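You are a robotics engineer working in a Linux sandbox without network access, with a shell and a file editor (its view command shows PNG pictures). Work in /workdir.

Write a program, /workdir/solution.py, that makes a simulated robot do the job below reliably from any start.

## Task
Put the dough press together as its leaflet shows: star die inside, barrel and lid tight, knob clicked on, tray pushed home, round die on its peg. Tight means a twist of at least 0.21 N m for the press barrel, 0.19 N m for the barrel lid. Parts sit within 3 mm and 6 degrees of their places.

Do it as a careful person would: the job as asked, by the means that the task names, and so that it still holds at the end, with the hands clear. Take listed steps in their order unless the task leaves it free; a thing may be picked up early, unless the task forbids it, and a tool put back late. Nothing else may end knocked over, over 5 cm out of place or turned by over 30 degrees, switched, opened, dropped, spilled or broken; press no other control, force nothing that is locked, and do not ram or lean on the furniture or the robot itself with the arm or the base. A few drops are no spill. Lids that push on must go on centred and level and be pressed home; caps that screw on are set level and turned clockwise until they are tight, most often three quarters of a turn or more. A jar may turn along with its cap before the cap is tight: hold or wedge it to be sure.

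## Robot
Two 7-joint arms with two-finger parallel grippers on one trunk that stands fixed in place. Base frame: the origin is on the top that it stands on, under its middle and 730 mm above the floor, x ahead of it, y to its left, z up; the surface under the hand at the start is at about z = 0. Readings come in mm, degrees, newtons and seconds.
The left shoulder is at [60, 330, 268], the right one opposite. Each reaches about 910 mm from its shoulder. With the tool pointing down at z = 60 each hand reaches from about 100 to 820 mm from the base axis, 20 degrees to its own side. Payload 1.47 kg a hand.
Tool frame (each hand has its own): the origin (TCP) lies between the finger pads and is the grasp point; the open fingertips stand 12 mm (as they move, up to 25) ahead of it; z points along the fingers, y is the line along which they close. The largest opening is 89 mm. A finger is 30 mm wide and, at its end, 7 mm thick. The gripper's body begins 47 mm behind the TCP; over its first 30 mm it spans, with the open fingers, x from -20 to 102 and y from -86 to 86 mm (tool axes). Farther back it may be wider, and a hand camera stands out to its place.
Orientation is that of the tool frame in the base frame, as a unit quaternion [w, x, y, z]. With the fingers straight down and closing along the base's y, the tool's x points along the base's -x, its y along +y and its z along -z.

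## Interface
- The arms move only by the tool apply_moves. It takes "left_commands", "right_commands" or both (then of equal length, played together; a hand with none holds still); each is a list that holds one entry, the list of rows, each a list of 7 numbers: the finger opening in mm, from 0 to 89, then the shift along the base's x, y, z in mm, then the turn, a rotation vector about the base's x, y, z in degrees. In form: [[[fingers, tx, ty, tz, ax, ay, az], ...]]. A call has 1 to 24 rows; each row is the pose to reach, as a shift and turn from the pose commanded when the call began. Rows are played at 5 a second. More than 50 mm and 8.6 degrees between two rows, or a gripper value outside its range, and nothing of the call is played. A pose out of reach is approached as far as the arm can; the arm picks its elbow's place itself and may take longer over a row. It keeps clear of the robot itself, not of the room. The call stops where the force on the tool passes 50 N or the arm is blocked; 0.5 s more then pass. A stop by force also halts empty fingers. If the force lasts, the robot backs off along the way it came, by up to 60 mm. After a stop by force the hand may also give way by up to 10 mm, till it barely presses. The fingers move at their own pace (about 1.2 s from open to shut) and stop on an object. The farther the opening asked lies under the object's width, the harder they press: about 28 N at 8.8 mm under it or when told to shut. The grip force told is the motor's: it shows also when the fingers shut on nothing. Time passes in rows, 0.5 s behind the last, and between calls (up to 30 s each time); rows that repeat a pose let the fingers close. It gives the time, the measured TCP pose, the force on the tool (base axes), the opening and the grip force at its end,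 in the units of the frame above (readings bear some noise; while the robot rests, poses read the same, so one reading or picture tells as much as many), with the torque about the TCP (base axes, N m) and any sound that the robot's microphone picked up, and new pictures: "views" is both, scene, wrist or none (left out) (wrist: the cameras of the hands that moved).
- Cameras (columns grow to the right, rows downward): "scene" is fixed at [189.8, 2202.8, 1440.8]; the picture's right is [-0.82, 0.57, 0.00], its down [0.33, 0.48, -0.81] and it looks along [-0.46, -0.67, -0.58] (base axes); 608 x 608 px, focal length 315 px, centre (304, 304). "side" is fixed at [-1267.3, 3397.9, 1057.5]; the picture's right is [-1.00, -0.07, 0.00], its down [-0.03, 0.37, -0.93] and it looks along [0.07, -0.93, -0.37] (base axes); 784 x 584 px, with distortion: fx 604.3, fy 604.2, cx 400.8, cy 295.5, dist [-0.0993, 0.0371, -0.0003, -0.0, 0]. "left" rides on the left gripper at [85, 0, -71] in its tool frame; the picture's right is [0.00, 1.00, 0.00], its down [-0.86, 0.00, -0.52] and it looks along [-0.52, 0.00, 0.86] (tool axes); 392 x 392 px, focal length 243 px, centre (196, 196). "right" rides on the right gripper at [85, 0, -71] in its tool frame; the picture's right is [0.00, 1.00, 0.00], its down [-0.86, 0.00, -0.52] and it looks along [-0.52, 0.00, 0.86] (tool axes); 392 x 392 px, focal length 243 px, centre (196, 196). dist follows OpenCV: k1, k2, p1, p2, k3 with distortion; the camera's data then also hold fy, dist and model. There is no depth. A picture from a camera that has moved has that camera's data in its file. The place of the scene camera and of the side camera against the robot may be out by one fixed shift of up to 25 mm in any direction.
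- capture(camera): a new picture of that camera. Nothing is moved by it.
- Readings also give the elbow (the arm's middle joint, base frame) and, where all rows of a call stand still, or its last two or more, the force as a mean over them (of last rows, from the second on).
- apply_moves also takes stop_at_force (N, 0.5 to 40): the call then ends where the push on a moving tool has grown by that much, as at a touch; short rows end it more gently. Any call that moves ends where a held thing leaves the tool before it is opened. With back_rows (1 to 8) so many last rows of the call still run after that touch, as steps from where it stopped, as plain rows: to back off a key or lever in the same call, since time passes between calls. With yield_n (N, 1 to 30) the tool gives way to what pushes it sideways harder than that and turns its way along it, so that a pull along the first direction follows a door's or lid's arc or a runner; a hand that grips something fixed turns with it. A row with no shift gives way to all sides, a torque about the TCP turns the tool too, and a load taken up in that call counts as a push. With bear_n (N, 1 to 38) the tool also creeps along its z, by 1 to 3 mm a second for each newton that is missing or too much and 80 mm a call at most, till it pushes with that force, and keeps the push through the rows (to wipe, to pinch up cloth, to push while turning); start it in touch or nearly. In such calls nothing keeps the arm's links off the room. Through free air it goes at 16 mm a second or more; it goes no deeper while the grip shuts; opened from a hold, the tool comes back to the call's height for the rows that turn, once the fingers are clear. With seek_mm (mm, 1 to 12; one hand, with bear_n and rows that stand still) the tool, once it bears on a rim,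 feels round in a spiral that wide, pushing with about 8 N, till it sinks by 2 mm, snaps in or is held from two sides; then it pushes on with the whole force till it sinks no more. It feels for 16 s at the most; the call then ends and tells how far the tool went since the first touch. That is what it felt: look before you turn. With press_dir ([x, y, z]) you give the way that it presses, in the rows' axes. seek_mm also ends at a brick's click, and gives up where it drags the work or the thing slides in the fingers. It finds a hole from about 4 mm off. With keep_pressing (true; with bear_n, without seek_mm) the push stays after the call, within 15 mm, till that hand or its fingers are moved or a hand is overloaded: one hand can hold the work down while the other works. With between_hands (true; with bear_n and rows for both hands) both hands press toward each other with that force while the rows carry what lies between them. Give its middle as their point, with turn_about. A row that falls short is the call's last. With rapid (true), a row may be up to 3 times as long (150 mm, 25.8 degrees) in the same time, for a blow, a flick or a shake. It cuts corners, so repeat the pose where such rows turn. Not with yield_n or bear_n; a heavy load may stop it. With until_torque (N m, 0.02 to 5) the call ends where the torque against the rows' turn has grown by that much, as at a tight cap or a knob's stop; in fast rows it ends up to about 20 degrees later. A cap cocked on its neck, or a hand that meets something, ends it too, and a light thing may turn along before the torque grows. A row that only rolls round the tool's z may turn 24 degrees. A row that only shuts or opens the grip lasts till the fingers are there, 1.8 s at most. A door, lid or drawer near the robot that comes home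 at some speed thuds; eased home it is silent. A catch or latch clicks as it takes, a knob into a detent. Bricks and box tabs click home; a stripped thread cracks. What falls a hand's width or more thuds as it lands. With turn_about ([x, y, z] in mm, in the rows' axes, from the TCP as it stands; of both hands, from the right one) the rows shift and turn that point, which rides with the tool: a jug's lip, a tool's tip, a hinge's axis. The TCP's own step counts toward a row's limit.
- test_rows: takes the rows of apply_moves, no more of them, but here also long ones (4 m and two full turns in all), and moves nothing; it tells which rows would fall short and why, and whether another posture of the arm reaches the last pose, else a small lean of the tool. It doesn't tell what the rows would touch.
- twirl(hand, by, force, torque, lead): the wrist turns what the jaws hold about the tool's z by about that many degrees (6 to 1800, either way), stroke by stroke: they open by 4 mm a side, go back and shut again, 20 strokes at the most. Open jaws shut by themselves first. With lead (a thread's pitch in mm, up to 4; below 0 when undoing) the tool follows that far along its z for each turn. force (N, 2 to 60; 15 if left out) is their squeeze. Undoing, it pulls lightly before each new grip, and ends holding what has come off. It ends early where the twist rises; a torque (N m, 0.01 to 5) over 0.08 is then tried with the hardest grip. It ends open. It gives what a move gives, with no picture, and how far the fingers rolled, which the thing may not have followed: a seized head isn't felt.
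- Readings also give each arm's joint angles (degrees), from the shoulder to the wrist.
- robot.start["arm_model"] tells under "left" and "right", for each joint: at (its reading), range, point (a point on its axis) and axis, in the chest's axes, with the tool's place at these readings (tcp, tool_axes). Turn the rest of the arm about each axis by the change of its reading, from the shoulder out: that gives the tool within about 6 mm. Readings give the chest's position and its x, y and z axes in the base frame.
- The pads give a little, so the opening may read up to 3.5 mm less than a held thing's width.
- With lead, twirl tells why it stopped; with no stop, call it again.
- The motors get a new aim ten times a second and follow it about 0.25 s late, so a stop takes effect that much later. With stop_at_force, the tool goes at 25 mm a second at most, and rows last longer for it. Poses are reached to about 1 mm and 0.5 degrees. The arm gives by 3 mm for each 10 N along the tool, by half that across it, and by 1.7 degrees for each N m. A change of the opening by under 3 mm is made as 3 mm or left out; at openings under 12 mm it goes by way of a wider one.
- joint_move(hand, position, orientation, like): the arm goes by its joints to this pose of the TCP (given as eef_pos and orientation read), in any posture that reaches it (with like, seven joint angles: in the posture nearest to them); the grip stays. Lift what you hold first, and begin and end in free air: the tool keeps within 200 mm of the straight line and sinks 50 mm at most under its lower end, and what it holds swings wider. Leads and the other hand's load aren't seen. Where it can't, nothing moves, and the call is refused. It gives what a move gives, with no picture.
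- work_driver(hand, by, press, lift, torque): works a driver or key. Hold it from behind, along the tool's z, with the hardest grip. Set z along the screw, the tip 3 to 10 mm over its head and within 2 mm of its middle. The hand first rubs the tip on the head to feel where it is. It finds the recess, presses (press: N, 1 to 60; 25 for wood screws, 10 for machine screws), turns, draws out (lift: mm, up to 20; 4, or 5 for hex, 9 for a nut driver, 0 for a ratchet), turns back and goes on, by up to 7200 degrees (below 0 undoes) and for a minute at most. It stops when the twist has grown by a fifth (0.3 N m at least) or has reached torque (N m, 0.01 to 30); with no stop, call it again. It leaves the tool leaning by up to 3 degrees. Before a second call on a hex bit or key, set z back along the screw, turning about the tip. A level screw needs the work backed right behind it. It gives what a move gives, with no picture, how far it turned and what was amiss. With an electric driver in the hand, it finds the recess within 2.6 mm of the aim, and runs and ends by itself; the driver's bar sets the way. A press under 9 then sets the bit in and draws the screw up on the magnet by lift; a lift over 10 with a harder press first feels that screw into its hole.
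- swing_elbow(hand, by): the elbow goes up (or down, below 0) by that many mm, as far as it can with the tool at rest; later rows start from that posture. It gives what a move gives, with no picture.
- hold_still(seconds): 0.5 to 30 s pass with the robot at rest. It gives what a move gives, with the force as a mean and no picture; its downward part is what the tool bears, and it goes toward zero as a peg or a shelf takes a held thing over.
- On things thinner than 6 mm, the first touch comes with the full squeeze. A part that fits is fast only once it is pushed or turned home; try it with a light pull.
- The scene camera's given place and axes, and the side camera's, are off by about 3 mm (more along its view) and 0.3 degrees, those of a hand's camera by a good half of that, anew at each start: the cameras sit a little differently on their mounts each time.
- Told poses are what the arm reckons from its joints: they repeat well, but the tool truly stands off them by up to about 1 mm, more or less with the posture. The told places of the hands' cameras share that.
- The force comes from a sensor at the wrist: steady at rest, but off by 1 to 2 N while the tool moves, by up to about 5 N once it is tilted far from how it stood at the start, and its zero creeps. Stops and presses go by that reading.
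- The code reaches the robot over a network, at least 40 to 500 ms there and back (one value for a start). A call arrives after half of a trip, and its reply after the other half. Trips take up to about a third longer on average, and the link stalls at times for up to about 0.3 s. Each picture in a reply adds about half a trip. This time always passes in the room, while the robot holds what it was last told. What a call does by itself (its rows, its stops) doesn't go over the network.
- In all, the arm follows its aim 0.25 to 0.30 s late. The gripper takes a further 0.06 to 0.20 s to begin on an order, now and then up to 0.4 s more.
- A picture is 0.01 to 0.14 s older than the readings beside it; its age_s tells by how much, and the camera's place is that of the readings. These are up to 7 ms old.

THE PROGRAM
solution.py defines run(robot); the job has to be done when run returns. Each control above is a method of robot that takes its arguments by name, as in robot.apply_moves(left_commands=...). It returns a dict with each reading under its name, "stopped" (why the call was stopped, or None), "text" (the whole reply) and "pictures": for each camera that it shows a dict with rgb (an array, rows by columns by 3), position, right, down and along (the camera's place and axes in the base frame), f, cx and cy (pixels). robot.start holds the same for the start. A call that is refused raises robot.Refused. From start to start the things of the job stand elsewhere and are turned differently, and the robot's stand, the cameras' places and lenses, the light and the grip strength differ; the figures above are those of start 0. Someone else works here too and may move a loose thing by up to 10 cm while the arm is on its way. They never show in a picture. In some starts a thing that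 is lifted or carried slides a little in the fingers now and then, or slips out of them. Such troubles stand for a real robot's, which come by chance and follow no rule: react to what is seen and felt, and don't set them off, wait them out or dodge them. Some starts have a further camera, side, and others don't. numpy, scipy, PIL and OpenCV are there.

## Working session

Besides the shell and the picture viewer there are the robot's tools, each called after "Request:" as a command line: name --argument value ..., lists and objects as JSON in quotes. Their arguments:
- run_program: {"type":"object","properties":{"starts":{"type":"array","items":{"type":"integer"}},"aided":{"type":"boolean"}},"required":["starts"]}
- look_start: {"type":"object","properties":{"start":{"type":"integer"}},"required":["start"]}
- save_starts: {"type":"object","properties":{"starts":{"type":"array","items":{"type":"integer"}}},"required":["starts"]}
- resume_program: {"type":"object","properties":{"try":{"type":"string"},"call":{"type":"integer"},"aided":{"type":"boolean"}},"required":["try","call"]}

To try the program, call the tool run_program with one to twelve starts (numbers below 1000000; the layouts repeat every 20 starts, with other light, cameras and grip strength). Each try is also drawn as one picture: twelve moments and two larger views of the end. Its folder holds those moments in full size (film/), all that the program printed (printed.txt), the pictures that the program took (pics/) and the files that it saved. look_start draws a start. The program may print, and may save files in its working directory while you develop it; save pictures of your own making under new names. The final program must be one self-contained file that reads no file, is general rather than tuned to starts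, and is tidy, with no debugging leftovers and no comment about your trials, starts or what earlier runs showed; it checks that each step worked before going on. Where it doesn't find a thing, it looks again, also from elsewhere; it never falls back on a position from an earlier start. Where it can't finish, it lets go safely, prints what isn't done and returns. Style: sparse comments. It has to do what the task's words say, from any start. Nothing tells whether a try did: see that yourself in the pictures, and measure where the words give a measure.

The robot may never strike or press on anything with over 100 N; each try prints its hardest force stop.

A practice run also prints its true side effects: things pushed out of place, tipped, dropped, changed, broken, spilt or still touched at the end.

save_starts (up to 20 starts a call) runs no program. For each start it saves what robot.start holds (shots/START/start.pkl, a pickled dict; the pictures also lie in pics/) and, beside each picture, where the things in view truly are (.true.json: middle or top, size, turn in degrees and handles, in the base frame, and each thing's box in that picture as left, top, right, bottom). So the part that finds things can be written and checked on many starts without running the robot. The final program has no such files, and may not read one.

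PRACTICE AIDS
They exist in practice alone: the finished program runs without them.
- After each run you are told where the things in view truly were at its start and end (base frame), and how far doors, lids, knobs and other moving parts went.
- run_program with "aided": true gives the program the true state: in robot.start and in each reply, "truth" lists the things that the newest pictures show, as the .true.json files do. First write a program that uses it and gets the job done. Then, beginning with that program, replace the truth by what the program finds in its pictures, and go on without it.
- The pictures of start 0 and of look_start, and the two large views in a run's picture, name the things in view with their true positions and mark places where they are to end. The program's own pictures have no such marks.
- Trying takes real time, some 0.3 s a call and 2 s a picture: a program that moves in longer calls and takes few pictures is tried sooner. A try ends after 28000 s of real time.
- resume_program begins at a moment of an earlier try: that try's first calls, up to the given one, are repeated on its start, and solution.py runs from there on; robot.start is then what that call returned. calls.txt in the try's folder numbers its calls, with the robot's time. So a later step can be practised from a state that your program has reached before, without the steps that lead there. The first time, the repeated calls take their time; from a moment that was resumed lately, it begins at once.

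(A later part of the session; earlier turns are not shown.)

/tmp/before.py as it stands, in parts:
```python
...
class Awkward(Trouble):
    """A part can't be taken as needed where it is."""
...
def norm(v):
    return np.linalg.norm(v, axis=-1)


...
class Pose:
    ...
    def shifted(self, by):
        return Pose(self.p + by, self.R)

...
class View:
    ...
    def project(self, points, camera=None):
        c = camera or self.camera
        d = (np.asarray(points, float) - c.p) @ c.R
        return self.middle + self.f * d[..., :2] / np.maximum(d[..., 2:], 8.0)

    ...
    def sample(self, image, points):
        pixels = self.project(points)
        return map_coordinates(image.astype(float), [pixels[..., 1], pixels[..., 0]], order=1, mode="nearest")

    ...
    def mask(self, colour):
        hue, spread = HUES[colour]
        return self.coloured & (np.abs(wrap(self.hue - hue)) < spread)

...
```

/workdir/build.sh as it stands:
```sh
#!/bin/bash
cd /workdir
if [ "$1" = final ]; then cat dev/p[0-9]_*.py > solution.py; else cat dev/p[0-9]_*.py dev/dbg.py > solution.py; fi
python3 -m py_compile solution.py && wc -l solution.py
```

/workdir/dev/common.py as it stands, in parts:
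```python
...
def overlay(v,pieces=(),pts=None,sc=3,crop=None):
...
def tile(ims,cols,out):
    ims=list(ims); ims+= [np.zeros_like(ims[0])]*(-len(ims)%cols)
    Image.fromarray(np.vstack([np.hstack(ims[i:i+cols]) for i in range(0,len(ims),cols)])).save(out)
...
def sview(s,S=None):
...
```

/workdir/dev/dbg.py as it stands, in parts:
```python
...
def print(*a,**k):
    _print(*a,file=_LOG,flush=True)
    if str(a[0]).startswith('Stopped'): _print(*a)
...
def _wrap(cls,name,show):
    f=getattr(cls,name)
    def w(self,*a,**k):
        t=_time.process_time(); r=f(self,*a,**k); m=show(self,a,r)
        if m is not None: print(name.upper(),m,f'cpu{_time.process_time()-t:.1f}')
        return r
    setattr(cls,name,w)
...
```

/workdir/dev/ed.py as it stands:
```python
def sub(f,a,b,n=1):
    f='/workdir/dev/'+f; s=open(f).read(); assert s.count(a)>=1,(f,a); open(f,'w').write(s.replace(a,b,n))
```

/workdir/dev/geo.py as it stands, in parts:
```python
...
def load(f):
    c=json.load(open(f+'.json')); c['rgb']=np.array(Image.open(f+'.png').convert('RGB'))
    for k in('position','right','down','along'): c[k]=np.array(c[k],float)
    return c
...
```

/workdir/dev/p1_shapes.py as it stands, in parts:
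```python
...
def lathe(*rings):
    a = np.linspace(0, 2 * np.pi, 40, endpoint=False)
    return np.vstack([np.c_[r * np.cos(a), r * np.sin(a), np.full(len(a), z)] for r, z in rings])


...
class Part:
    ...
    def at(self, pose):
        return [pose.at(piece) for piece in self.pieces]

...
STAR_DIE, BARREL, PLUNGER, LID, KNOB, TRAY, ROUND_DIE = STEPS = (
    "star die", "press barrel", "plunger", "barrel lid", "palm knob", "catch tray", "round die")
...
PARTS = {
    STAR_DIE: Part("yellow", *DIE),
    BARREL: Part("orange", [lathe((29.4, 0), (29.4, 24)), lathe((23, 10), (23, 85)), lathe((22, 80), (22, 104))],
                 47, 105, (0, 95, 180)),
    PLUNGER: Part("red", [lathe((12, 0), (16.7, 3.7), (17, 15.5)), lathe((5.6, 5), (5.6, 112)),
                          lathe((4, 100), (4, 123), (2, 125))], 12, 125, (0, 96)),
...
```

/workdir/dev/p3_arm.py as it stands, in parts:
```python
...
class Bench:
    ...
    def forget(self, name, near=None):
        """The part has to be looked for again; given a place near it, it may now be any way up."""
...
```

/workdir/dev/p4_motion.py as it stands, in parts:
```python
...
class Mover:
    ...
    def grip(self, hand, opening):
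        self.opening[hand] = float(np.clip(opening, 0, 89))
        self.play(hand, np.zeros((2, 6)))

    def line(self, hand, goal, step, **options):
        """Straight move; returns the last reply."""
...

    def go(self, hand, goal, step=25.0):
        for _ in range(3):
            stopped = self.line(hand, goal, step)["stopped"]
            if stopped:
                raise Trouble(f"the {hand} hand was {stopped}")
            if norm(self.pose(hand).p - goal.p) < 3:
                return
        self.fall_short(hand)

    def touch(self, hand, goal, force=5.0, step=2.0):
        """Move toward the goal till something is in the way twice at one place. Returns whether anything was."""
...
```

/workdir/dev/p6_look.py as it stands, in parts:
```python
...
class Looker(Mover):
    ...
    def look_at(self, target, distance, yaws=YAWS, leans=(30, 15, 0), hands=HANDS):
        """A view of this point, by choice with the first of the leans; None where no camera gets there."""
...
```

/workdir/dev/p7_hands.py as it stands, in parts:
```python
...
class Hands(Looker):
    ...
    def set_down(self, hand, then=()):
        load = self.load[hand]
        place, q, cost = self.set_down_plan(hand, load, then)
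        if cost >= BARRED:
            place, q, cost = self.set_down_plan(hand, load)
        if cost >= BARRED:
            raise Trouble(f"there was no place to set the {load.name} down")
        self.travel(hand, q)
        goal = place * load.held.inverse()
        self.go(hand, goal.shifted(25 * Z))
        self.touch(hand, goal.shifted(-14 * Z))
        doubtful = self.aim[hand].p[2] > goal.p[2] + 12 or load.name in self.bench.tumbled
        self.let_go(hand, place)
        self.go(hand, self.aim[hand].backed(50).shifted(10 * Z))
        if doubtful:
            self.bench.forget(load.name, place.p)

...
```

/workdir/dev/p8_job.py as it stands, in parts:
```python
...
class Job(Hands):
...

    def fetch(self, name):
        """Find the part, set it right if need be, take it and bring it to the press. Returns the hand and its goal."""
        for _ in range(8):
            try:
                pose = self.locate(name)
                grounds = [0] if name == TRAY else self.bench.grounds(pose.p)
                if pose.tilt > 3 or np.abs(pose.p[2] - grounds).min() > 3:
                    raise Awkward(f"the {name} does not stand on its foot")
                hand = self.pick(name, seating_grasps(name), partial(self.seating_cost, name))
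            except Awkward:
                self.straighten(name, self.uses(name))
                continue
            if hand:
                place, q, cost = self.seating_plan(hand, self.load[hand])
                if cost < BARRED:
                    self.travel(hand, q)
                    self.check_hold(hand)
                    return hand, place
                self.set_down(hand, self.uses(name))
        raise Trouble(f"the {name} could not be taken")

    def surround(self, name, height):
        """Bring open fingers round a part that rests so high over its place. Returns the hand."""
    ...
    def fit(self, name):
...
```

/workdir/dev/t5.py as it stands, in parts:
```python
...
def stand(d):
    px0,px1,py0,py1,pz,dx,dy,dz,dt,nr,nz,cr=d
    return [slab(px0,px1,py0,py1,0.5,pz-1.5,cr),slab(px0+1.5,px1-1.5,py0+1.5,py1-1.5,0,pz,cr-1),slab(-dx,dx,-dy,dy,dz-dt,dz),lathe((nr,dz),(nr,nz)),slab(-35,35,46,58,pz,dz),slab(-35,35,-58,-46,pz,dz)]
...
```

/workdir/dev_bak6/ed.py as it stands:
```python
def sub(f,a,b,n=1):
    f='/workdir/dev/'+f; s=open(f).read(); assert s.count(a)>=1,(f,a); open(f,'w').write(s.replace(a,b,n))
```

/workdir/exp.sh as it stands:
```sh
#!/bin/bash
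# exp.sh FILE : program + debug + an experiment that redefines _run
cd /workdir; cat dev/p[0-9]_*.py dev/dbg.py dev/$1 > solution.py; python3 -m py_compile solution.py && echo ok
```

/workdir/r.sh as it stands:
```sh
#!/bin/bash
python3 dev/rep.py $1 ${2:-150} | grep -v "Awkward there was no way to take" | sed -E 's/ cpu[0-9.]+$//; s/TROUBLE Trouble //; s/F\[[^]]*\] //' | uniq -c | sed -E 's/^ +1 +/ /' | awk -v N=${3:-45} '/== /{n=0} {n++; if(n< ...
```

```bash
cd /workdir; n=$(grep -n "TROUBLE Trouble" runs/039_start131/log.txt | head -1 | cut -d: -f1); sed -n "$((n-10)),$((n+30))p" runs/039_start131/log.txt | cut -c1-300
```

```text
87 t151.1 r go<pick<move<straighten<fetch  p[ 240.7 -310.6   84. ] tilt30.0 F[0.5 0.2 0.1] M[-0.04, 0.04, -0.01] w58.9/0.0 q[20, -19, 0, 162, -13, 65, -16]
88 t154.2 r touch<close_on<pick<move<straighten {'stop_at_force': 8} p[ 241.  -310.3   34.9] tilt29.8 F[0.5 0.4 2.4] M[0.06, -0.06, -0.01] w58.9/0.1 q[19, -8, 0, 164, -16, 53, -13]
89 t156.1 r grip<close_on<pick<move<straighten  p[ 241.3 -310.    34.7] tilt29.6 F[0.1 0.4 3.2] M[0.08, -0.09, 0.02] w46.8/26.0 q[19, -8, 0, 164, -16, 52, -13]
91 shot17 right pick<move<straighten<fetch<lower
SLIDE 0.5623435481747356
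92 t159.4 r touch<pick<move<straighten<fetch {'stop_at_force': 12} p[ 240.3 -310.5   44.5] tilt29.8 F[-0.1  0.  -0.5] M[0.0, -0.03, 0.0] w46.8/25.9 q[19, -11, 0, 164, -15, 55, -14]
93 t161.2 r rise<pick<move<straighten<fetch  p[ 240.5 -310.1   99.9] tilt29.7 F[0.1 0.4 1.4] M[0.01, -0.07, 0.02] w45.2/17.4 q[20, -22, 1, 162, -13, 69, -17]
94 t166.0 r leg<follow<travel<set_down<move  p[ 437.8 -439.6  115.1] tilt29.8 F[-0.2  0.  -0.7] M[-0.01, 0.0, 0.01] w45.2/26.1 q[-9, 15, -1, 117, -12, 76, -18] like-err1
95 t167.7 r go<set_down<move<straighten<fetch  p[ 446.5 -440.6   77.7] tilt28.2 F[-1.2  1.2 37.3] M[0.11, -0.28, 0.05] w46.1/25.7 q[-9, 19, -1, 118, -12, 69, -17]
96 t168.9 r go<set_down<move<straighten<fetch  p[ 448.6 -440.1   77. ] tilt27.9 F[-1.3  0.7  4.9] M[0.04, 0.1, 0.0] w45.5/25.7 q[-9, 20, -1, 117, -12, 69, -18] !! stopped in row 2 (right hand): the force on the tool passed its limit at 63 N (the readings are from after the stop); the commanded pose 
TROUBLE Trouble the right hand was stopped in row 2 (right hand): the force on the tool passed its limit at 63 N (the readings are from after the stop); the commanded pose is now the measured one
98 t174.7 r rise<travel<set_down<recover<fit  p[ 449.2 -441.4   95.3] tilt27.7 F[-0.1  0.2 -0.9] M[-0.03, 0.02, 0.02] w45.5/25.4 q[-9, 18, -1, 117, -12, 71, -19]
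99 t175.9 r leg<follow<travel<set_down<recover  p[ 437.9 -440.8  114.7] tilt29.6 F[ 0.1  0.  -0.5] M[0.0, 0.01, 0.0] w45.5/26.4 q[-9, 15, -1, 117, -12, 76, -19] like-err1
100 t177.7 r go<set_down<recover<fit  p[ 443.3 -441.4   75.6] tilt26.4 F[-11.4   2.4  39.5] M[0.6, -1.28, 0.29] w42.5/21.1 q[-9, 18, -1, 120, -12, 67, -19]
101 t178.8 r go<set_down<recover<fit  p[ 443.8 -441.3   75.7] tilt26.3 F[0.  0.2 3.5] M[0.07, -0.22, 0.04] w42.5/20.5 q[-9, 18, -1, 120, -12, 66, -19] !! stopped in row 2 (right hand): the force on the tool passed its limit at 56 N (the readings are from after the stop); the commanded pose is now th
TROUBLE Trouble the right hand was stopped in row 2 (right hand): the force on the tool passed its limit at 56 N (the readings are from after the stop); the commanded pose is now the measured one
103 t183.6 r rise<travel<set_down<recover<fit  p[ 443.3 -440.9   94.6] tilt26.6 F[ 0.3  0.  -0.6] M[0.0, 0.04, 0.01] w42.5/21.3 q[-9, 16, -1, 119, -12, 70, -19]
104 t184.8 r leg<follow<travel<set_down<recover  p[ 397.6 -440.9  115. ] tilt29.6 F[ 0.   0.1 -0.5] M[0.0, 0.01, 0.03] w42.5/20.3 q[-9, 9, -1, 126, -13, 73, -19] like-err1
105 t186.3 r go<set_down<recover<fit  p[ 397.3 -440.9   78.8] tilt29.6 F[-0.3  0.1 -0.2] M[-0.02, -0.05, 0.04] w42.5/20.4 q[-9, 13, -2, 127, -13, 68, -18] !! stopped in row 4 (right hand): the force on the tool passed its limit at 50 N (the readings are from after the stop); the commanded pose is no
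TROUBLE Trouble the right hand was stopped in row 4 (right hand): the force on the tool passed its limit at 50 N (the readings are from after the stop); the commanded pose is now the measured one
107 t191.3 r rise<travel<set_down<recover<fit  p[ 397.8 -440.2   99.2] tilt29.6 F[ 0.   0.2 -0.2] M[-0.01, -0.02, 0.02] w42.5/20.4 q[-9, 10, -1, 126, -13, 71, -18]
108 t192.8 r leg<follow<travel<set_down<recover  p[ 438.  -439.4  114.8] tilt29.4 F[ 0.1  0.3 -0.6] M[-0.05, 0.01, 0.03] w42.5/20.6 q[-15, 18, -1, 113, 0, 79, -1] like-err1
109 t194.4 r go<set_down<recover<fit  p[ 443.  -441.1   75.8] tilt26.5 F[-10.3   2.6  37.2] M[-0.38, -1.22, 0.03] w42.5/21.0 q[-15, 20, -1, 117, 0, 70, -1]
110 t195.6 r go<set_down<recover<fit  p[ 443.5 -441.6   75.4] tilt26.0 F[ 1.9 -0.2  3.3] M[-0.09, -0.27, 0.02] w42.5/20.5 q[-15, 20, -1, 117, 0, 69, -1] !! stopped in row 2 (right hand): the force on the tool passed its limit at 71 N (the readings are from after the stop); the commanded pose is now 
TROUBLE Trouble the right hand was stopped in row 2 (right hand): the force on the tool passed its limit at 71 N (the readings are from after the stop); the commanded pose is now the measured one
112 t200.6 r rise<travel<set_down<recover<fit  p[ 442.7 -441.5   95. ] tilt26.5 F[ 0.   0.  -0.3] M[-0.01, -0.02, 0.01] w42.5/21.1 q[-15, 18, -1, 116, 0, 73, -1]
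113 t202.1 r leg<follow<travel<set_down<recover  p[ 357.9 -398.4  115. ] tilt29.5 F[ 0.2  0.1 -0.3] M[-0.02, 0.01, 0.03] w42.5/21.6 q[-17, 0, -4, 136, 12, 71, 17] like-err4
114 t203.8 r go<set_down<recover<fit  p[ 363.4 -399.9   75.5] tilt26.2 F[-11.    6.4  43.5] M[-1.17, -0.95, -0.14] w42.8/20.2 q[-16, 4, -4, 139, 13, 61, 16]
115 t205.0 r go<set_down<recover<fit  p[ 363.5 -400.    75.7] tilt26.1 F[-1.1  0.3  3.6] M[-0.15, -0.1, -0.02] w42.8/21.3 q[-16, 4, -4, 139, 12, 61, 16] !! stopped in row 2 (right hand): the force on the tool passed its limit at 58 N (the readings are from after the stop); the commanded pose is now 
TROUBLE Trouble the right hand was stopped in row 2 (right hand): the force on the tool passed its limit at 58 N (the readings are from after the stop); the commanded pose is now the measured one
117 t209.8 r rise<travel<set_down<recover<fit  p[ 363.2 -399.9   94.5] tilt26.3 F[-0.1  0.1 -0.4] M[-0.01, -0.02, 0.03] w42.8/21.0 q[-16, 1, -4, 138, 12, 65, 17]
118 t211.4 r leg<follow<travel<set_down<recover  p[ 438.8 -398.4  114.9] tilt29.5 F[-0.3 -0.1 -0.6] M[0.01, -0.04, 0.0] w42.8/20.6 q[-15, 13, -3, 120, 14, 74, 20] like-err3
119 t212.9 r go<set_down<recover<fit  p[ 437.9 -398.5   78.9] tilt29.5 F[-0.2  0.1  1.2] M[-0.04, -0.05, 0.02] w42.5/20.6 q[-15, 17, -3, 121, 15, 69, 18] !! stopped in row 4 (right hand): the force on the tool passed its limit at 50 N (the readings are from after the stop); the commanded pose is now
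TROUBLE Trouble the right hand was stopped in row 4 (right hand): the force on the tool passed its limit at 50 N (the readings are from after the stop); the commanded pose is now the measured one
121 t217.8 r rise<travel<set_down<recover<fit  p[ 438.4 -398.5   98.9] tilt29.5 F[ 0.  -0.2 -0.4] M[0.02, -0.01, 0.0] w42.5/20.8 q[-15, 15, -3, 120, 14, 72, 19]
122 t219.8 r leg<follow<travel<set_down<recover  p[ 318.1 -480.6  114.4] tilt29.7 F[ 0.  -0.1 -0.6] M[0.01, 0.01, 0.01] w42.5/20.2 q[-16, -3, -3, 140, -17, 69, -24] like-err3
123 t221.3 r go<set_down<recover<fit  p[ 318.4 -481.1   79.4] tilt30.0 F[-0.5 -0.3  2.2] M[0.01, -0.14, 0.0] w42.5/20.0 q[-16, 2, -3, 141, -18, 63, -22] !! stopped in row 4 (right hand): the force on the tool passed its limit at 50 N (the readings are from after the stop); the commanded pose is now 
TROUBLE Trouble the right hand was stopped in row 4 (right hand): the force on the tool passed its limit at 50 N (the readings are from after the stop); the commanded pose is now the measured one
125 t226.4 r rise<travel<set_down<recover<fit  p[ 317.4 -481.2   99.2] tilt30.1 F[-0.2  0.3 -0.6] M[-0.04, -0.02, 0.04] w42.5/20.1 q[-16, 0, -3, 141, -18, 67, -23]
126 t228.2 r leg<follow<travel<set_down<recover  p[ 437.9 -400.2  114.6] tilt29.8 F[-0.2  0.  -0.3] M[-0.01, -0.04, 0.03] w42.5/20.5 q[-4, 15, 0, 117, -10, 76, -15] like-err0
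127 t230.0 r go<set_down<recover<fit  p[ 443.1 -402.1   76. ] tilt26.9 F[-12.4  -1.1  39.8] M[0.42, -1.21, 0.13] w42.8/20.9 q[-5, 17, 0, 121, -10, 68, -15]
```

```bash
cd /workdir/dev; cat > t.py <<'EOF'
from ed import sub
sub('p4_motion.py','''    def go(self, hand, goal, step=25.0):
        for _ in range(3):
            stopped = self.line(hand, goal, step)["stopped"]
''','''    def go(self, hand, goal):
        """Straight move through what should be free air; on the way down it is ready to meet something."""
        guard = {"stop_at_force": 15} if goal.p[2] < self.aim[hand].p[2] - 3 else {}
        for _ in range(3):
            stopped = self.line(hand, goal, 25, **guard)["stopped"]
''')
sub('p7_hands.py','''        self.go(hand, goal.shifted(25 * Z))
        self.touch(hand, goal.shifted(-14 * Z))
''','''        if not self.touch(hand, goal.shifted(25 * Z), 8, 5):
            self.touch(hand, goal.shifted(-14 * Z))
''')
EOF
PYTHONPATH=. python3 t.py; grep -n "self.go(" p*.py | grep -E "step|, [0-9]+\)$"; grep -n "self.line(" p*.py; cd ..; sed -n '/^ *13[3-9] t/p' runs/039_start131/log.txt | cut -c1-250; ./build.sh
```

```text
p4_motion.py:115:            stopped = self.line(hand, goal, 25, **guard)["stopped"]
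p4_motion.py:126:            reply = self.line(hand, goal, step, stop_at_force=force)
p4_motion.py:336:        stopped = lift > 0 and self.line(hand, start.shifted(lift * Z), 20)["stopped"]
p7_hands.py:328:        self.line(hand, self.aim[hand].shifted(way), 4, stop_at_force=15)
p8_job.py:194:                clicked = "snap" in self.line(hand, self.aim[hand].shifted(-30 * Z), 1.5, stop_at_force=force)["text"]
p8_job.py:239:            self.line(hand, self.aim[hand].shifted(-18 * Z), 1.5, stop_at_force=4)
133 t241.2 r go<set_down<recover<fit  p[ 322.6 -482.    75.4] tilt25.8 F[-1.2 -0.1  4.3] M[0.07, -0.12, 0.03] w42.8/20.4 q[-14, 0, -6, 144, -17, 58, -23] !! stopped in row 2 (right hand): the force on the tool passed its limit at 64 N (the readings a
135 t246.9 r rise<travel<set_down<recover<fit  p[ 322.9 -482.1   94.7] tilt26.0 F[ 0.2  0.1 -0.6] M[-0.02, 0.04, 0.02] w42.8/20.1 q[-14, -2, -6, 143, -17, 62, -24]
136 t248.8 r leg<follow<travel<set_down<recover  p[ 438.1 -439.3  114.8] tilt29.6 F[-0.7 -0.1  1.1] M[0.0, -0.07, 0.0] w37.6/11.0 q[6, 19, -24, 113, 6, 79, -6] like-err1
138 t253.3 r rise<travel<look_at<hunt<locate  p[ 437.5 -439.5  169.3] tilt29.7 F[ 0.1 -0.1 -0.8] M[0.02, 0.02, 0.01] w37.3/16.5 q[6, 15, -24, 109, 4, 87, -5]
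139 t254.9 r leg<follow<travel<look_at<hunt  p[ 447.2 -439.   226.9] tilt14.8 F[ 0.3 -0.2  4.2] M[-0.01, -0.08, 0.0] w32.8/0.0 q[-7, -1, -8, 116, -1, 79, -5] like-err30 !! stopped (right hand): the held thing left the tool; the commanded pose is now 
2049 solution.py
```

Request:
run_program --starts '[131,140,141,142,144,145,146,147,148,150,151,156]' --aided true

```text
start 131: the program ran to its end; ended at 794 s after 361 calls; force stops 0; side effects: none; picture: runs/040_start131/film.png
truly, at the start (base frame, mm): star die middle [480.0, 141.0, 6.0], turned -114.0 degrees; plunger middle [454.0, -42.0, 63.0], turned -50.0 degrees; catch tray middle [385.0, 282.0, 13.0], turned -121.0 degrees; round die middle [236.0, 44.0, 6.0], turned 149.0 degrees; press barrel middle [243.0, -308.0, 27.0], turned -135.0 degrees; barrel lid middle [372.0, 170.0, 10.0], turned 115.0 degrees; palm knob middle [457.0, -258.0, 15.0], turned 112.0 degrees; dough press leaflet middle [624.0, -90.0, 133.0], turned -90.0 degrees; caddy handle middle [460.0, 430.0, 67.0], turned -90.0 degrees; dye pot middle [360.0, 420.0, 29.0], turned -90.0 degrees; pot lid middle [260.0, 420.0, 11.0], turned -90.0 degrees
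truly, at the end (base frame, mm): star die middle [370.0, -70.0, 90.0], turned -165.0 degrees; plunger middle [370.0, -71.0, 159.0], turned -38.0 degrees; catch tray middle [348.0, -71.0, 25.0], turned 90.0 degrees; round die middle [340.0, -174.0, 18.0], turned -34.0 degrees; press barrel middle [370.0, -70.0, 127.0], turned -10.0 degrees; barrel lid middle [370.0, -70.0, 176.0], turned 137.0 degrees; palm knob middle [370.0, -71.0, 224.0], turned 117.0 degrees

start 140: the program ran to its end; ended at 648 s after 337 calls; force stops 0; side effects: none; picture: runs/040_start140/film.png
truly, at the start (base frame, mm): star die middle [334.0, 78.0, 6.0], turned -93.0 degrees; plunger middle [592.0, 159.0, 63.0], turned -108.0 degrees; catch tray middle [355.0, 174.0, 13.0], turned 66.0 degrees; round die middle [313.0, -283.0, 6.0], turned 31.0 degrees; press barrel middle [218.0, -258.0, 27.0], turned -98.0 degrees; barrel lid middle [182.0, -82.0, 10.0], turned 133.0 degrees; palm knob middle [368.0, -412.0, 15.0], turned -84.0 degrees; dough press leaflet middle [591.0, -112.0, 133.0], turned -90.0 degrees
truly, at the end (base frame, mm): plunger middle [370.0, -70.0, 159.0], turned -119.0 degrees; catch tray middle [348.0, -71.0, 25.0], turned -90.0 degrees; round die middle [341.0, -175.0, 18.0], turned 10.0 degrees; press barrel middle [370.0, -70.0, 127.0], turned -11.0 degrees; barrel lid middle [370.0, -70.0, 176.0], turned 168.0 degrees; palm knob middle [370.0, -70.0, 224.0], turned -46.0 degrees

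start 141: the program ran to its end; ended at 957 s after 494 calls; force stops 0; side effects: none; picture: runs/040_start141/film.png
truly, at the start (base frame, mm): star die middle [232.0, 148.0, 6.0], turned 115.0 degrees; plunger middle [121.0, 136.0, 63.0], turned -120.0 degrees; catch tray middle [380.0, 383.0, 13.0], turned -161.0 degrees; round die middle [207.0, -49.0, 6.0], turned -65.0 degrees; press barrel middle [194.0, -246.0, 27.0], turned 96.0 degrees; barrel lid middle [467.0, -141.0, 10.0], turned 87.0 degrees; palm knob middle [317.0, -187.0, 15.0], turned 164.0 degrees; caddy handle middle [460.0, 530.0, 67.0], turned -90.0 degrees; dough press leaflet middle [624.0, 10.0, 133.0], turned -90.0 degrees; dye pot middle [360.0, 520.0, 29.0], turned -90.0 degrees; pot lid middle [260.0, 520.0, 11.0], turned -90.0 degrees
truly, at the end (base frame, mm): star die middle [371.0, 30.0, 90.0], turned 85.0 degrees; plunger middle [370.0, 30.0, 159.0], turned -133.0 degrees; catch tray middle [348.0, 30.0, 25.0], turned 90.0 degrees; round die middle [340.0, -74.0, 18.0], turned 177.0 degrees; press barrel middle [370.0, 30.0, 127.0], turned -149.0 degrees; barrel lid middle [370.0, 30.0, 176.0], turned 97.0 degrees; palm knob middle [370.0, 30.0, 224.0], turned 148.0 degrees

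start 142: the program ran to its end; ended at 791 s after 334 calls; force stops 0; side effects: none; picture: runs/040_start142/film.png
truly, at the start (base frame, mm): star die middle [215.0, 63.0, 6.0], turned -129.0 degrees; plunger middle [467.0, 272.0, 63.0], turned 31.0 degrees; catch tray middle [206.0, 205.0, 13.0], turned -65.0 degrees; round die middle [456.0, -203.0, 6.0], turned -140.0 degrees; press barrel middle [226.0, -77.0, 27.0], turned -98.0 degrees; barrel lid middle [364.0, 199.0, 10.0], turned -157.0 degrees; palm knob middle [289.0, -326.0, 15.0], turned 155.0 degrees; dough press leaflet middle [613.0, -34.0, 133.0], turned -89.0 degrees
truly, at the end (base frame, mm): plunger middle [370.0, 30.0, 159.0], turned 1.0 degrees; catch tray middle [348.0, 30.0, 25.0], turned 90.0 degrees; round die middle [340.0, -74.0, 18.0], turned -2.0 degrees; press barrel middle [370.0, 30.0, 127.0], turned 73.0 degrees; barrel lid middle [370.0, 30.0, 176.0], turned -148.0 degrees; palm knob middle [370.0, 30.0, 224.0], turned -119.0 degrees

start 144: the program ran to its end; ended at 708 s after 335 calls; force stops 0; side effects: none; picture: runs/040_start144/film.png
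truly, at the start (base frame, mm): star die middle [419.0, 213.0, 6.0], turned 40.0 degrees; plunger middle [481.0, -8.0, 63.0], turned 49.0 degrees; catch tray middle [200.0, 275.0, 13.0], turned 147.0 degrees; round die middle [488.0, -160.0, 6.0], turned 86.0 degrees; press barrel middle [350.0, -277.0, 27.0], turned 178.0 degrees; barrel lid middle [242.0, -133.0, 10.0], turned -85.0 degrees; caddy handle middle [460.0, 530.0, 67.0], turned -90.0 degrees; dough press leaflet middle [624.0, 10.0, 133.0], turned -90.0 degrees; dye pot middle [360.0, 520.0, 29.0], turned -90.0 degrees; pot lid middle [260.0, 520.0, 11.0], turned -90.0 degrees
truly, at the end (base frame, mm): plunger middle [370.0, 30.0, 159.0], turned 80.0 degrees; catch tray middle [348.0, 31.0, 25.0], turned -90.0 degrees; round die middle [340.0, -76.0, 18.0], turned -168.0 degrees; press barrel middle [370.0, 30.0, 127.0], turned -14.0 degrees; barrel lid middle [370.0, 30.0, 176.0], turned -83.0 degrees; palm knob middle [370.0, 30.0, 224.0], turned -81.0 degrees; caddy handle middle [460.0, 530.0, 67.0], turned -90.0 degrees; dye pot middle [360.0, 520.0, 29.0], turned -90.0 degrees; pot lid middle [260.0, 520.0, 11.0], turned -90.0 degrees; dye pot middle [360.0, 620.0, 29.0], turned -90.0 degrees

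start 145: the program ran to its end; ended at 660 s after 341 calls; force stops 0; side effects: none; picture: runs/040_start145/film.png
truly, at the start (base frame, mm): star die middle [225.0, 19.0, 6.0], turned -96.0 degrees; plunger middle [473.0, 113.0, 63.0], turned -163.0 degrees; catch tray middle [175.0, 142.0, 13.0], turned -157.0 degrees; round die middle [144.0, -96.0, 6.0], turned 8.0 degrees; press barrel middle [362.0, -248.0, 27.0], turned -161.0 degrees; barrel lid middle [477.0, 355.0, 10.0], turned -132.0 degrees; palm knob middle [221.0, -100.0, 15.0], turned 10.0 degrees; dough press leaflet middle [624.0, 10.0, 133.0], turned -90.0 degrees
truly, at the end (base frame, mm): catch tray middle [348.0, 30.0, 25.0], turned 90.0 degrees; round die middle [341.0, -75.0, 18.0], turned -87.0 degrees; press barrel middle [370.0, 30.0, 127.0], turned 91.0 degrees; barrel lid middle [370.0, 30.0, 176.0], turned -146.0 degrees; palm knob middle [370.0, 30.0, 224.0], turned 9.0 degrees

start 146: the program ran to its end; ended at 741 s after 383 calls; force stops 0; side effects: none; picture: runs/040_start146/film.png
truly, at the start (base frame, mm): star die middle [356.0, 218.0, 6.0], turned 54.0 degrees; plunger middle [467.0, 50.0, 63.0], turned -32.0 degrees; catch tray middle [535.0, 373.0, 13.0], turned 110.0 degrees; round die middle [299.0, -194.0, 6.0], turned -34.0 degrees; press barrel middle [398.0, -329.0, 27.0], turned 29.0 degrees; barrel lid middle [377.0, 382.0, 10.0], turned 69.0 degrees; palm knob middle [365.0, -118.0, 15.0], turned 38.0 degrees; dough press leaflet middle [621.0, 62.0, 133.0], turned -88.0 degrees; caddy handle middle [460.0, 580.0, 67.0], turned -90.0 degrees; dye pot middle [360.0, 570.0, 29.0], turned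 -90.0 degrees
truly, at the end (base frame, mm): star die middle [371.0, 80.0, 90.0], turned 54.0 degrees; plunger middle [370.0, 80.0, 159.0], turned -14.0 degrees; catch tray middle [348.0, 80.0, 25.0], turned 90.0 degrees; round die middle [340.0, -26.0, 18.0], turned -91.0 degrees; press barrel middle [370.0, 80.0, 127.0], turned 151.0 degrees; barrel lid middle [370.0, 80.0, 176.0], turned -37.0 degrees; palm knob middle [370.0, 80.0, 224.0], turned 49.0 degrees

start 147: the program ran to its end; ended at 739 s after 318 calls; force stops 0; side effects: none; picture: runs/040_start147/film.png
truly, at the start (base frame, mm): star die middle [470.0, 263.0, 6.0], turned -170.0 degrees; plunger middle [483.0, 128.0, 63.0], turned 11.0 degrees; catch tray middle [227.0, 237.0, 13.0], turned -81.0 degrees; round die middle [287.0, -186.0, 6.0], turned 134.0 degrees; press barrel middle [411.0, -242.0, 27.0], turned 126.0 degrees; barrel lid middle [214.0, 51.0, 10.0], turned 8.0 degrees; palm knob middle [480.0, -125.0, 15.0], turned -79.0 degrees; dough press leaflet middle [624.0, 10.0, 133.0], turned -90.0 degrees
truly, at the end (base frame, mm): plunger middle [370.0, 30.0, 159.0], turned -10.0 degrees; catch tray middle [348.0, 31.0, 25.0], turned 90.0 degrees; round die middle [341.0, -75.0, 18.0], turned 156.0 degrees; press barrel middle [370.0, 30.0, 127.0], turned 14.0 degrees; barrel lid middle [370.0, 30.0, 176.0], turned -38.0 degrees; palm knob middle [370.0, 30.0, 224.0], turned -77.0 degrees

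start 148: the program ran to its end; ended at 897 s after 462 calls; force stops 0; side effects: none; picture: runs/040_start148/film.png
truly, at the start (base frame, mm): star die middle [294.0, 181.0, 6.0], turned 106.0 degrees; plunger middle [189.0, 386.0, 63.0], turned -159.0 degrees; catch tray middle [356.0, 356.0, 13.0], turned -106.0 degrees; round die middle [271.0, -191.0, 6.0], turned -164.0 degrees; press barrel middle [382.0, -243.0, 27.0], turned 174.0 degrees; barrel lid middle [604.0, 262.0, 10.0], turned 163.0 degrees; palm knob middle [253.0, -290.0, 15.0], turned -112.0 degrees; dough press leaflet middle [569.0, -51.0, 133.0], turned -90.0 degrees
truly, at the end (base frame, mm): star die middle [370.0, 31.0, 90.0], turned 102.0 degrees; plunger middle [370.0, 30.0, 159.0], turned -139.0 degrees; catch tray middle [348.0, 29.0, 25.0], turned 90.0 degrees; round die middle [341.0, -75.0, 18.0], turned 132.0 degrees; press barrel middle [370.0, 30.0, 127.0], turned -2.0 degrees; barrel lid middle [370.0, 30.0, 176.0], turned 161.0 degrees; palm knob middle [370.0, 30.0, 224.0], turned -127.0 degrees

start 150: the program ran to its end; ended at 787 s after 351 calls; force stops 0; side effects: none; picture: runs/040_start150/film.png
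truly, at the start (base frame, mm): star die middle [179.0, 21.0, 6.0], turned -51.0 degrees; plunger middle [335.0, 175.0, 63.0], turned 44.0 degrees; catch tray middle [366.0, 357.0, 13.0], turned -146.0 degrees; round die middle [335.0, -256.0, 6.0], turned 37.0 degrees; press barrel middle [406.0, -67.0, 27.0], turned 95.0 degrees; barrel lid middle [166.0, 111.0, 10.0], turned -141.0 degrees; palm knob middle [272.0, -331.0, 15.0], turned 86.0 degrees; dough press leaflet middle [561.0, -57.0, 133.0], turned -90.0 degrees; caddy handle middle [410.0, 480.0, 67.0], turned -90.0 degrees
truly, at the end (base frame, mm): plunger middle [320.0, -20.0, 159.0], turned 62.0 degrees; catch tray middle [298.0, -19.0, 25.0], turned 90.0 degrees; round die middle [290.0, -124.0, 18.0], turned -93.0 degrees; press barrel middle [320.0, -20.0, 127.0], turned -140.0 degrees; barrel lid middle [320.0, -20.0, 176.0], turned 156.0 degrees; palm knob middle [320.0, -20.0, 224.0], turned 116.0 degrees

start 151: the program ran to its end; ended at 740 s after 345 calls; force stops 0; side effects: none; picture: runs/040_start151/film.png
truly, at the start (base frame, mm): star die middle [480.0, 141.0, 6.0], turned -114.0 degrees; plunger middle [454.0, -42.0, 63.0], turned -50.0 degrees; catch tray middle [385.0, 282.0, 13.0], turned -121.0 degrees; round die middle [236.0, 44.0, 6.0], turned 149.0 degrees; press barrel middle [243.0, -308.0, 27.0], turned -135.0 degrees; barrel lid middle [372.0, 170.0, 10.0], turned 115.0 degrees; palm knob middle [457.0, -258.0, 15.0], turned 112.0 degrees; dough press leaflet middle [624.0, -90.0, 133.0], turned -90.0 degrees; caddy handle middle [460.0, 430.0, 67.0], turned -90.0 degrees
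truly, at the end (base frame, mm): plunger middle [370.0, -70.0, 159.0], turned -38.0 degrees; catch tray middle [348.0, -70.0, 25.0], turned 90.0 degrees; round die middle [341.0, -175.0, 18.0], turned 153.0 degrees; press barrel middle [370.0, -70.0, 127.0], turned -1.0 degrees; barrel lid middle [370.0, -70.0, 176.0], turned 129.0 degrees; palm knob middle [370.0, -70.0, 224.0], turned 119.0 degrees

start 156: the program ran to its end; ended at 726 s after 364 calls; force stops 0; side effects: none; picture: runs/040_start156/film.png
truly, at the start (base frame, mm): star die middle [359.0, 107.0, 6.0], turned -49.0 degrees; plunger middle [189.0, -27.0, 63.0], turned -113.0 degrees; catch tray middle [96.0, 174.0, 13.0], turned -38.0 degrees; round die middle [323.0, -231.0, 6.0], turned 5.0 degrees; press barrel middle [256.0, -419.0, 27.0], turned -70.0 degrees; barrel lid middle [359.0, 217.0, 10.0], turned -73.0 degrees; dough press leaflet middle [574.0, -40.0, 133.0], turned -90.0 degrees
truly, at the end (base frame, mm): plunger middle [320.0, -20.0, 159.0], turned -95.0 degrees; catch tray middle [298.0, -20.0, 25.0], turned -90.0 degrees; round die middle [291.0, -125.0, 18.0], turned -127.0 degrees; press barrel middle [320.0, -20.0, 127.0], turned -169.0 degrees; barrel lid middle [320.0, -20.0, 176.0], turned -137.0 degrees; palm knob middle [320.0, -20.0, 224.0], turned -100.0 degrees
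```

```bash
cd /workdir; ./r.sh 040 170 22 | cut -c1-200 | head -100
```

```text
 == 040_start131
 held 292 shot 45 ['check_hold', 'fetch'] catch tray [2.4 0.2 4. ] 5 0
 held 295 shot 46 ['check_hold', 'start_tray'] catch tray [-0.6 -0.  -5.1] 5 0
 (0.2) (0.0) (0.3) (0.2) (1.0) snap (-0.4) (0.9) push -23.9 True  (0.2) t 793.8 cpu 33 calls 361
 == 040_start140
 (0.3) (0.3) (0.0) (0.3) (0.8) snap (0.0) (0.7) push -45.5 True  (0.4) t 648.1 cpu 24 calls 337
 == 040_start141
 90 t153.3 r leg<follow<travel<set_down<move  p[ 229.8 -220.4  113.5] tilt43.8 w32.5/0.1 like-err16 !! stopped (right hand): the held thing left the tool
 the press barrel slipped out of the fingers
 EXAMINE press barrel [ 283.4 -198.4   26.8] tilt 95 truth ([284.0, -198.0, 27.0], 95)
 EXAMINE press barrel [ 440.6 -319.    52.5] tilt 0 truth ([441.0, -319.0, 53.0], 0)
 156 t261.1 r rise<pick<fetch<lower<screw_on  p[ 440.1 -318.9  150.2] tilt0.2 w32.9/0.1 !! stopped in row 4 (right hand): the held thing left the tool
 the press barrel slipped out of the fingers
 EXAMINE press barrel [ 525.6 -406.8   26.8] tilt 95 truth ([526.0, -406.0, 27.0], 95)
 EXAMINE press barrel [ 401.8 -318.1   26.8] tilt 95 truth ([402.0, -318.0, 27.0], 95)
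 EXAMINE press barrel [ 440.  -319.6   52.5] tilt 0 truth ([440.0, -319.0, 53.0], 0)
 (0.4) (-0.2) (0.2) (0.0) (0.7) snap (-0.6) (0.2) push -59.3 True  (0.3) t 957.0 cpu 69 calls 494
 == 040_start142
 (1.0) (-0.5) (-0.3) (-0.4) (0.7) snap (-0.6) (1.4) push -57.3 True  (1.1) t 791.1 cpu 23 calls 334
 == 040_start144
 (0.0) (0.8) (1.2) (-0.1) (0.8) snap (-0.3) (1.3) push -54.2 True  (1.1) t 708.3 cpu 37 calls 335
 == 040_start145
 (0.2) (-0.1) (0.3) (0.3) (0.7) snap (-0.5) (0.4) push -57.3 True  (0.2) t 659.6 cpu 23 calls 341
 == 040_start146
 265 t544.3 r rise<pick<fetch<start_tray<slide_in  p[483.4 353.9 102.2] tilt29.7 w41.7/0.1 !! stopped in row 4 (right hand): the held thing left the tool
 the catch tray slipped out of the fingers
 EXAMINE catch tray [533.9 374.5  13. ] tilt 0 truth ([535.0, 375.0, 13.0], 0)
 (-0.2) (-0.5) (-0.1) (-0.6) (0.0) snap (-0.9) (0.1) push -21.4 True  (-0.5) t 741.0 cpu 34 calls 383
 == 040_start147
 (-0.1) (-0.6) (0.1) (0.0) (0.4) snap (-0.5) (0.6) push -56.9 True  (0.2) t 738.9 cpu 21 calls 318
 == 040_start148
 116 t193.1 l leg<follow<travel<fetch<lower  p[371.   30.9 246.3] tilt0.7 w32.9/0.1 like-err1 !! stopped (left hand): the held thing left the tool
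 the press barrel slipped out of the fingers
 EXAMINE press barrel [156.2 -11.1  26.8] tilt 95 truth ([155.0, -12.0, 27.0], 95)
 EXAMINE press barrel [359.5 241.9  26.8] tilt 95 truth ([359.0, 242.0, 27.0], 95)
 EXAMINE press barrel [361.5 201.   52.5] tilt 0 truth ([361.0, 200.0, 53.0], 0)
 held 398 shot 64 ['check_hold', 'fetch'] catch tray [-1.6 -0.1  2.6] 1 0
 (0.0) (-0.2) (-0.1) (0.4) (0.6) snap (-0.4) (0.9) push -57.6 True  (0.0) t 897.0 cpu 57 calls 462
 == 040_start150
 (-0.5) (-1.0) (-0.7) (-0.7) (0.8) snap (-0.6) (-0.7) push -78.2 True  (-0.3) t 787.0 cpu 32 calls 351
 == 040_start151
 (-0.4) (-0.9) (-0.3) (-0.3) (0.2) snap (-1.0) (1.1) push -28.0 True  (0.0) t 739.6 cpu 31 calls 345
 == 040_start156
 held 213 shot 34 ['check_hold', 'fetch'] barrel lid [-0.6 -0.1 -7.3] 1 0
 (0.1) (-0.1) (0.0) (0.4) (0.5) snap (-0.6) (0.4) push -78.4 True  (0.2) t 726.0 cpu 35 calls 364
```

```bash
cd /workdir/dev; cat > t25.py <<'EOF'
exec(open('/workdir/dev/common.py').read())
ims=[]
for d in sorted(glob.glob('/workdir/runs/0[34][90]_start*')):
    if not d.split('/')[-1][:3] in('039','040'): continue
    S=pickle.load(open(d+'/shots.pkl','rb')); out=[]
    for s in S:
        if not s['stand'] or STAR_DIE not in s['parts'] or s['load']: continue
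        st=Pose(*s['stand']); p=Pose(*s['parts'][STAR_DIE])
        if abs(p.p[2]-84)>1 or (BARREL in s['parts'] and s['parts'][BARREL][0][2]>60): continue
        v=sview(s,S); px=v.project(p.at([0,0,11])); dist=norm(v.camera.p-p.p)
        if not(40<px.min() and px.max()<350 and dist<400) or (p.p-v.camera.p)@v.camera.R[:,2]<50: continue
        sh=[v.sample(v.mask('yellow')|v.blind,p.at(lathe((r,11)))).mean() for r in (13,15,17,19)]
        out.append((round(dist),*np.round(sh,2).tolist()))
        if dist<330 and len(ims)<12: ims.append(overlay(v,pts=v.project(p.at(lathe((17,11)))),sc=5,crop=(px,260)))
    print(d[-12:],sorted(out)[:4])
tile(ims,6,'/workdir/v/a.png')
EOF
OMP_NUM_THREADS=1 python3 t25.py
```

```text
039_start130 []
039_start131 []
039_start132 []
039_start133 []
039_start134 []
039_start135 []
039_start136 []
039_start137 [(241, 1.0, 1.0, 1.0, 1.0), (255, 1.0, 1.0, 1.0, 1.0), (282, 1.0, 1.0, 1.0, 1.0), (319, 1.0, 1.0, 1.0, 1.0)]
039_start138 []
039_start139 [(305, 1.0, 1.0, 1.0, 1.0)]
039_start143 []
039_start149 []
040_start131 []
040_start140 []
040_start141 []
040_start142 [(288, 1.0, 1.0, 1.0, 0.96), (295, 1.0, 1.0, 1.0, 1.0), (315, 1.0, 1.0, 1.0, 1.0)]
040_start144 [(340, 1.0, 1.0, 1.0, 1.0)]
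040_start145 []
040_start146 []
040_start147 []
040_start148 [(311, 1.0, 1.0, 1.0, 0.99), (347, 1.0, 1.0, 1.0, 1.0), (361, 1.0, 1.0, 1.0, 0.91), (361, 1.0, 1.0, 1.0, 1.0)]
040_start150 [(186, 1.0, 1.0, 1.0, 1.0)]
040_start151 []
040_start156 []
```

View /workdir/v/a.png

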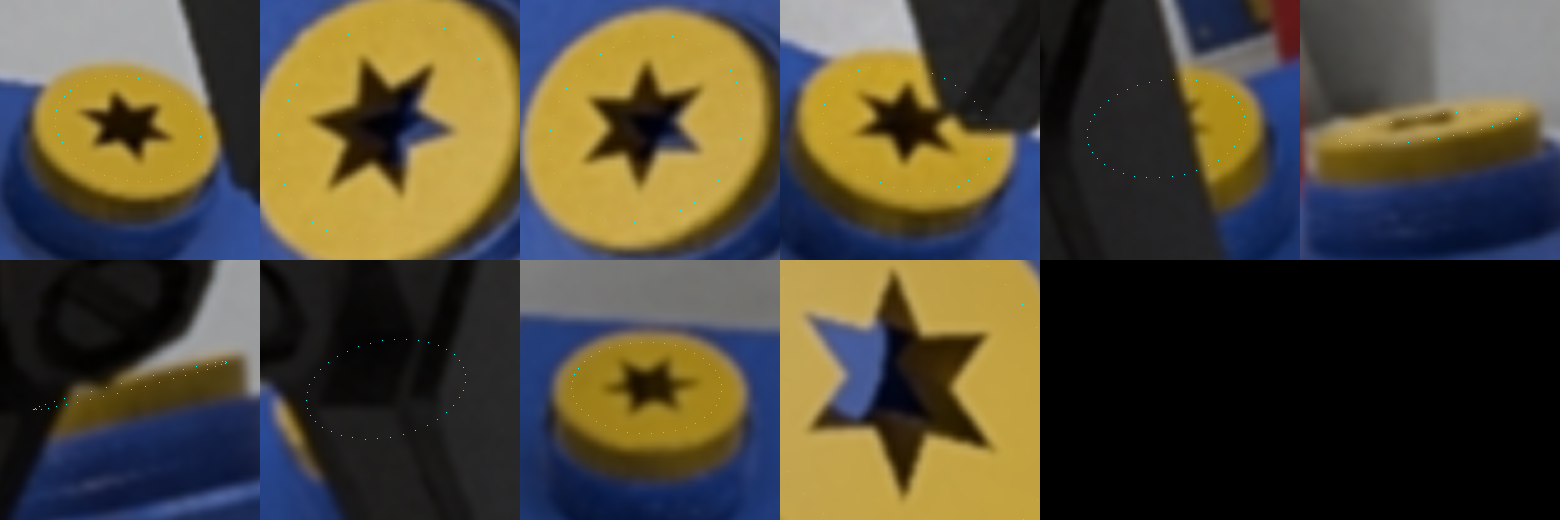

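```bash
cd /workdir/dev; cat > t.py <<'EOF'
from ed import sub
sub('p8_job.py','''    def fetch(self, name):
''','''    def mind_die(self):
        """A barrel that fell may have knocked the star die off the neck; then that has to go on again first."""
        bench = self.bench
        if BARREL in bench.tumbled and STAR_DIE in bench.fitted:
            ring = bench.parts[STAR_DIE].at(lathe((17, 11)))
            view = self.look_at(ring.mean(0), 250, leans=(15, 0))
            bench.tumbled.remove(BARREL)
            if view and view.sample(view.mask(PARTS[STAR_DIE].colour) | view.blind, ring).mean() < 0.75:
                bench.forget(STAR_DIE, bench.stand.p)
        if STAR_DIE not in bench.fitted:
            self.fit(STAR_DIE)

    def fetch(self, name):
''')
sub('p8_job.py','''                    raise Awkward(f"the {name} does not stand on its foot")
''','''                    raise Awkward(f"the {name} does not stand on its foot")
                if name == BARREL:
                    self.mind_die()
''')
EOF
PYTHONPATH=. python3 t.py; cat > x10.py <<'EOF'


_ft=Job.fit; _done=[]
def _f(self,name):
    if name==BARREL and not _done:
        _done.append(1); b=self.bench
        if int(b.stand.p[1]//50)%2==0:
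            hand=self.surround(STAR_DIE,0); self.grip(hand,29); self.go(hand,self.aim[hand].shifted(30*Z))
            self.go(hand,self.aim[hand].shifted(np.array([-45,25,0.]))); self.grip(hand,60); print('TROUBLE TEST die removed')
        b.forget(BARREL,b.parts[BARREL].p)
    return _ft(self,name)
Job.fit=_f
_wrap(Job,'mind_die',lambda s,a,r:'done')
_lw=Job.lower
def _l(self,name):
    if name==LID: raise SystemError('enough')
    return _lw(self,name)
Job.lower=_l
EOF
cd ..; ./exp.sh x10.py
```

```text
ok
```

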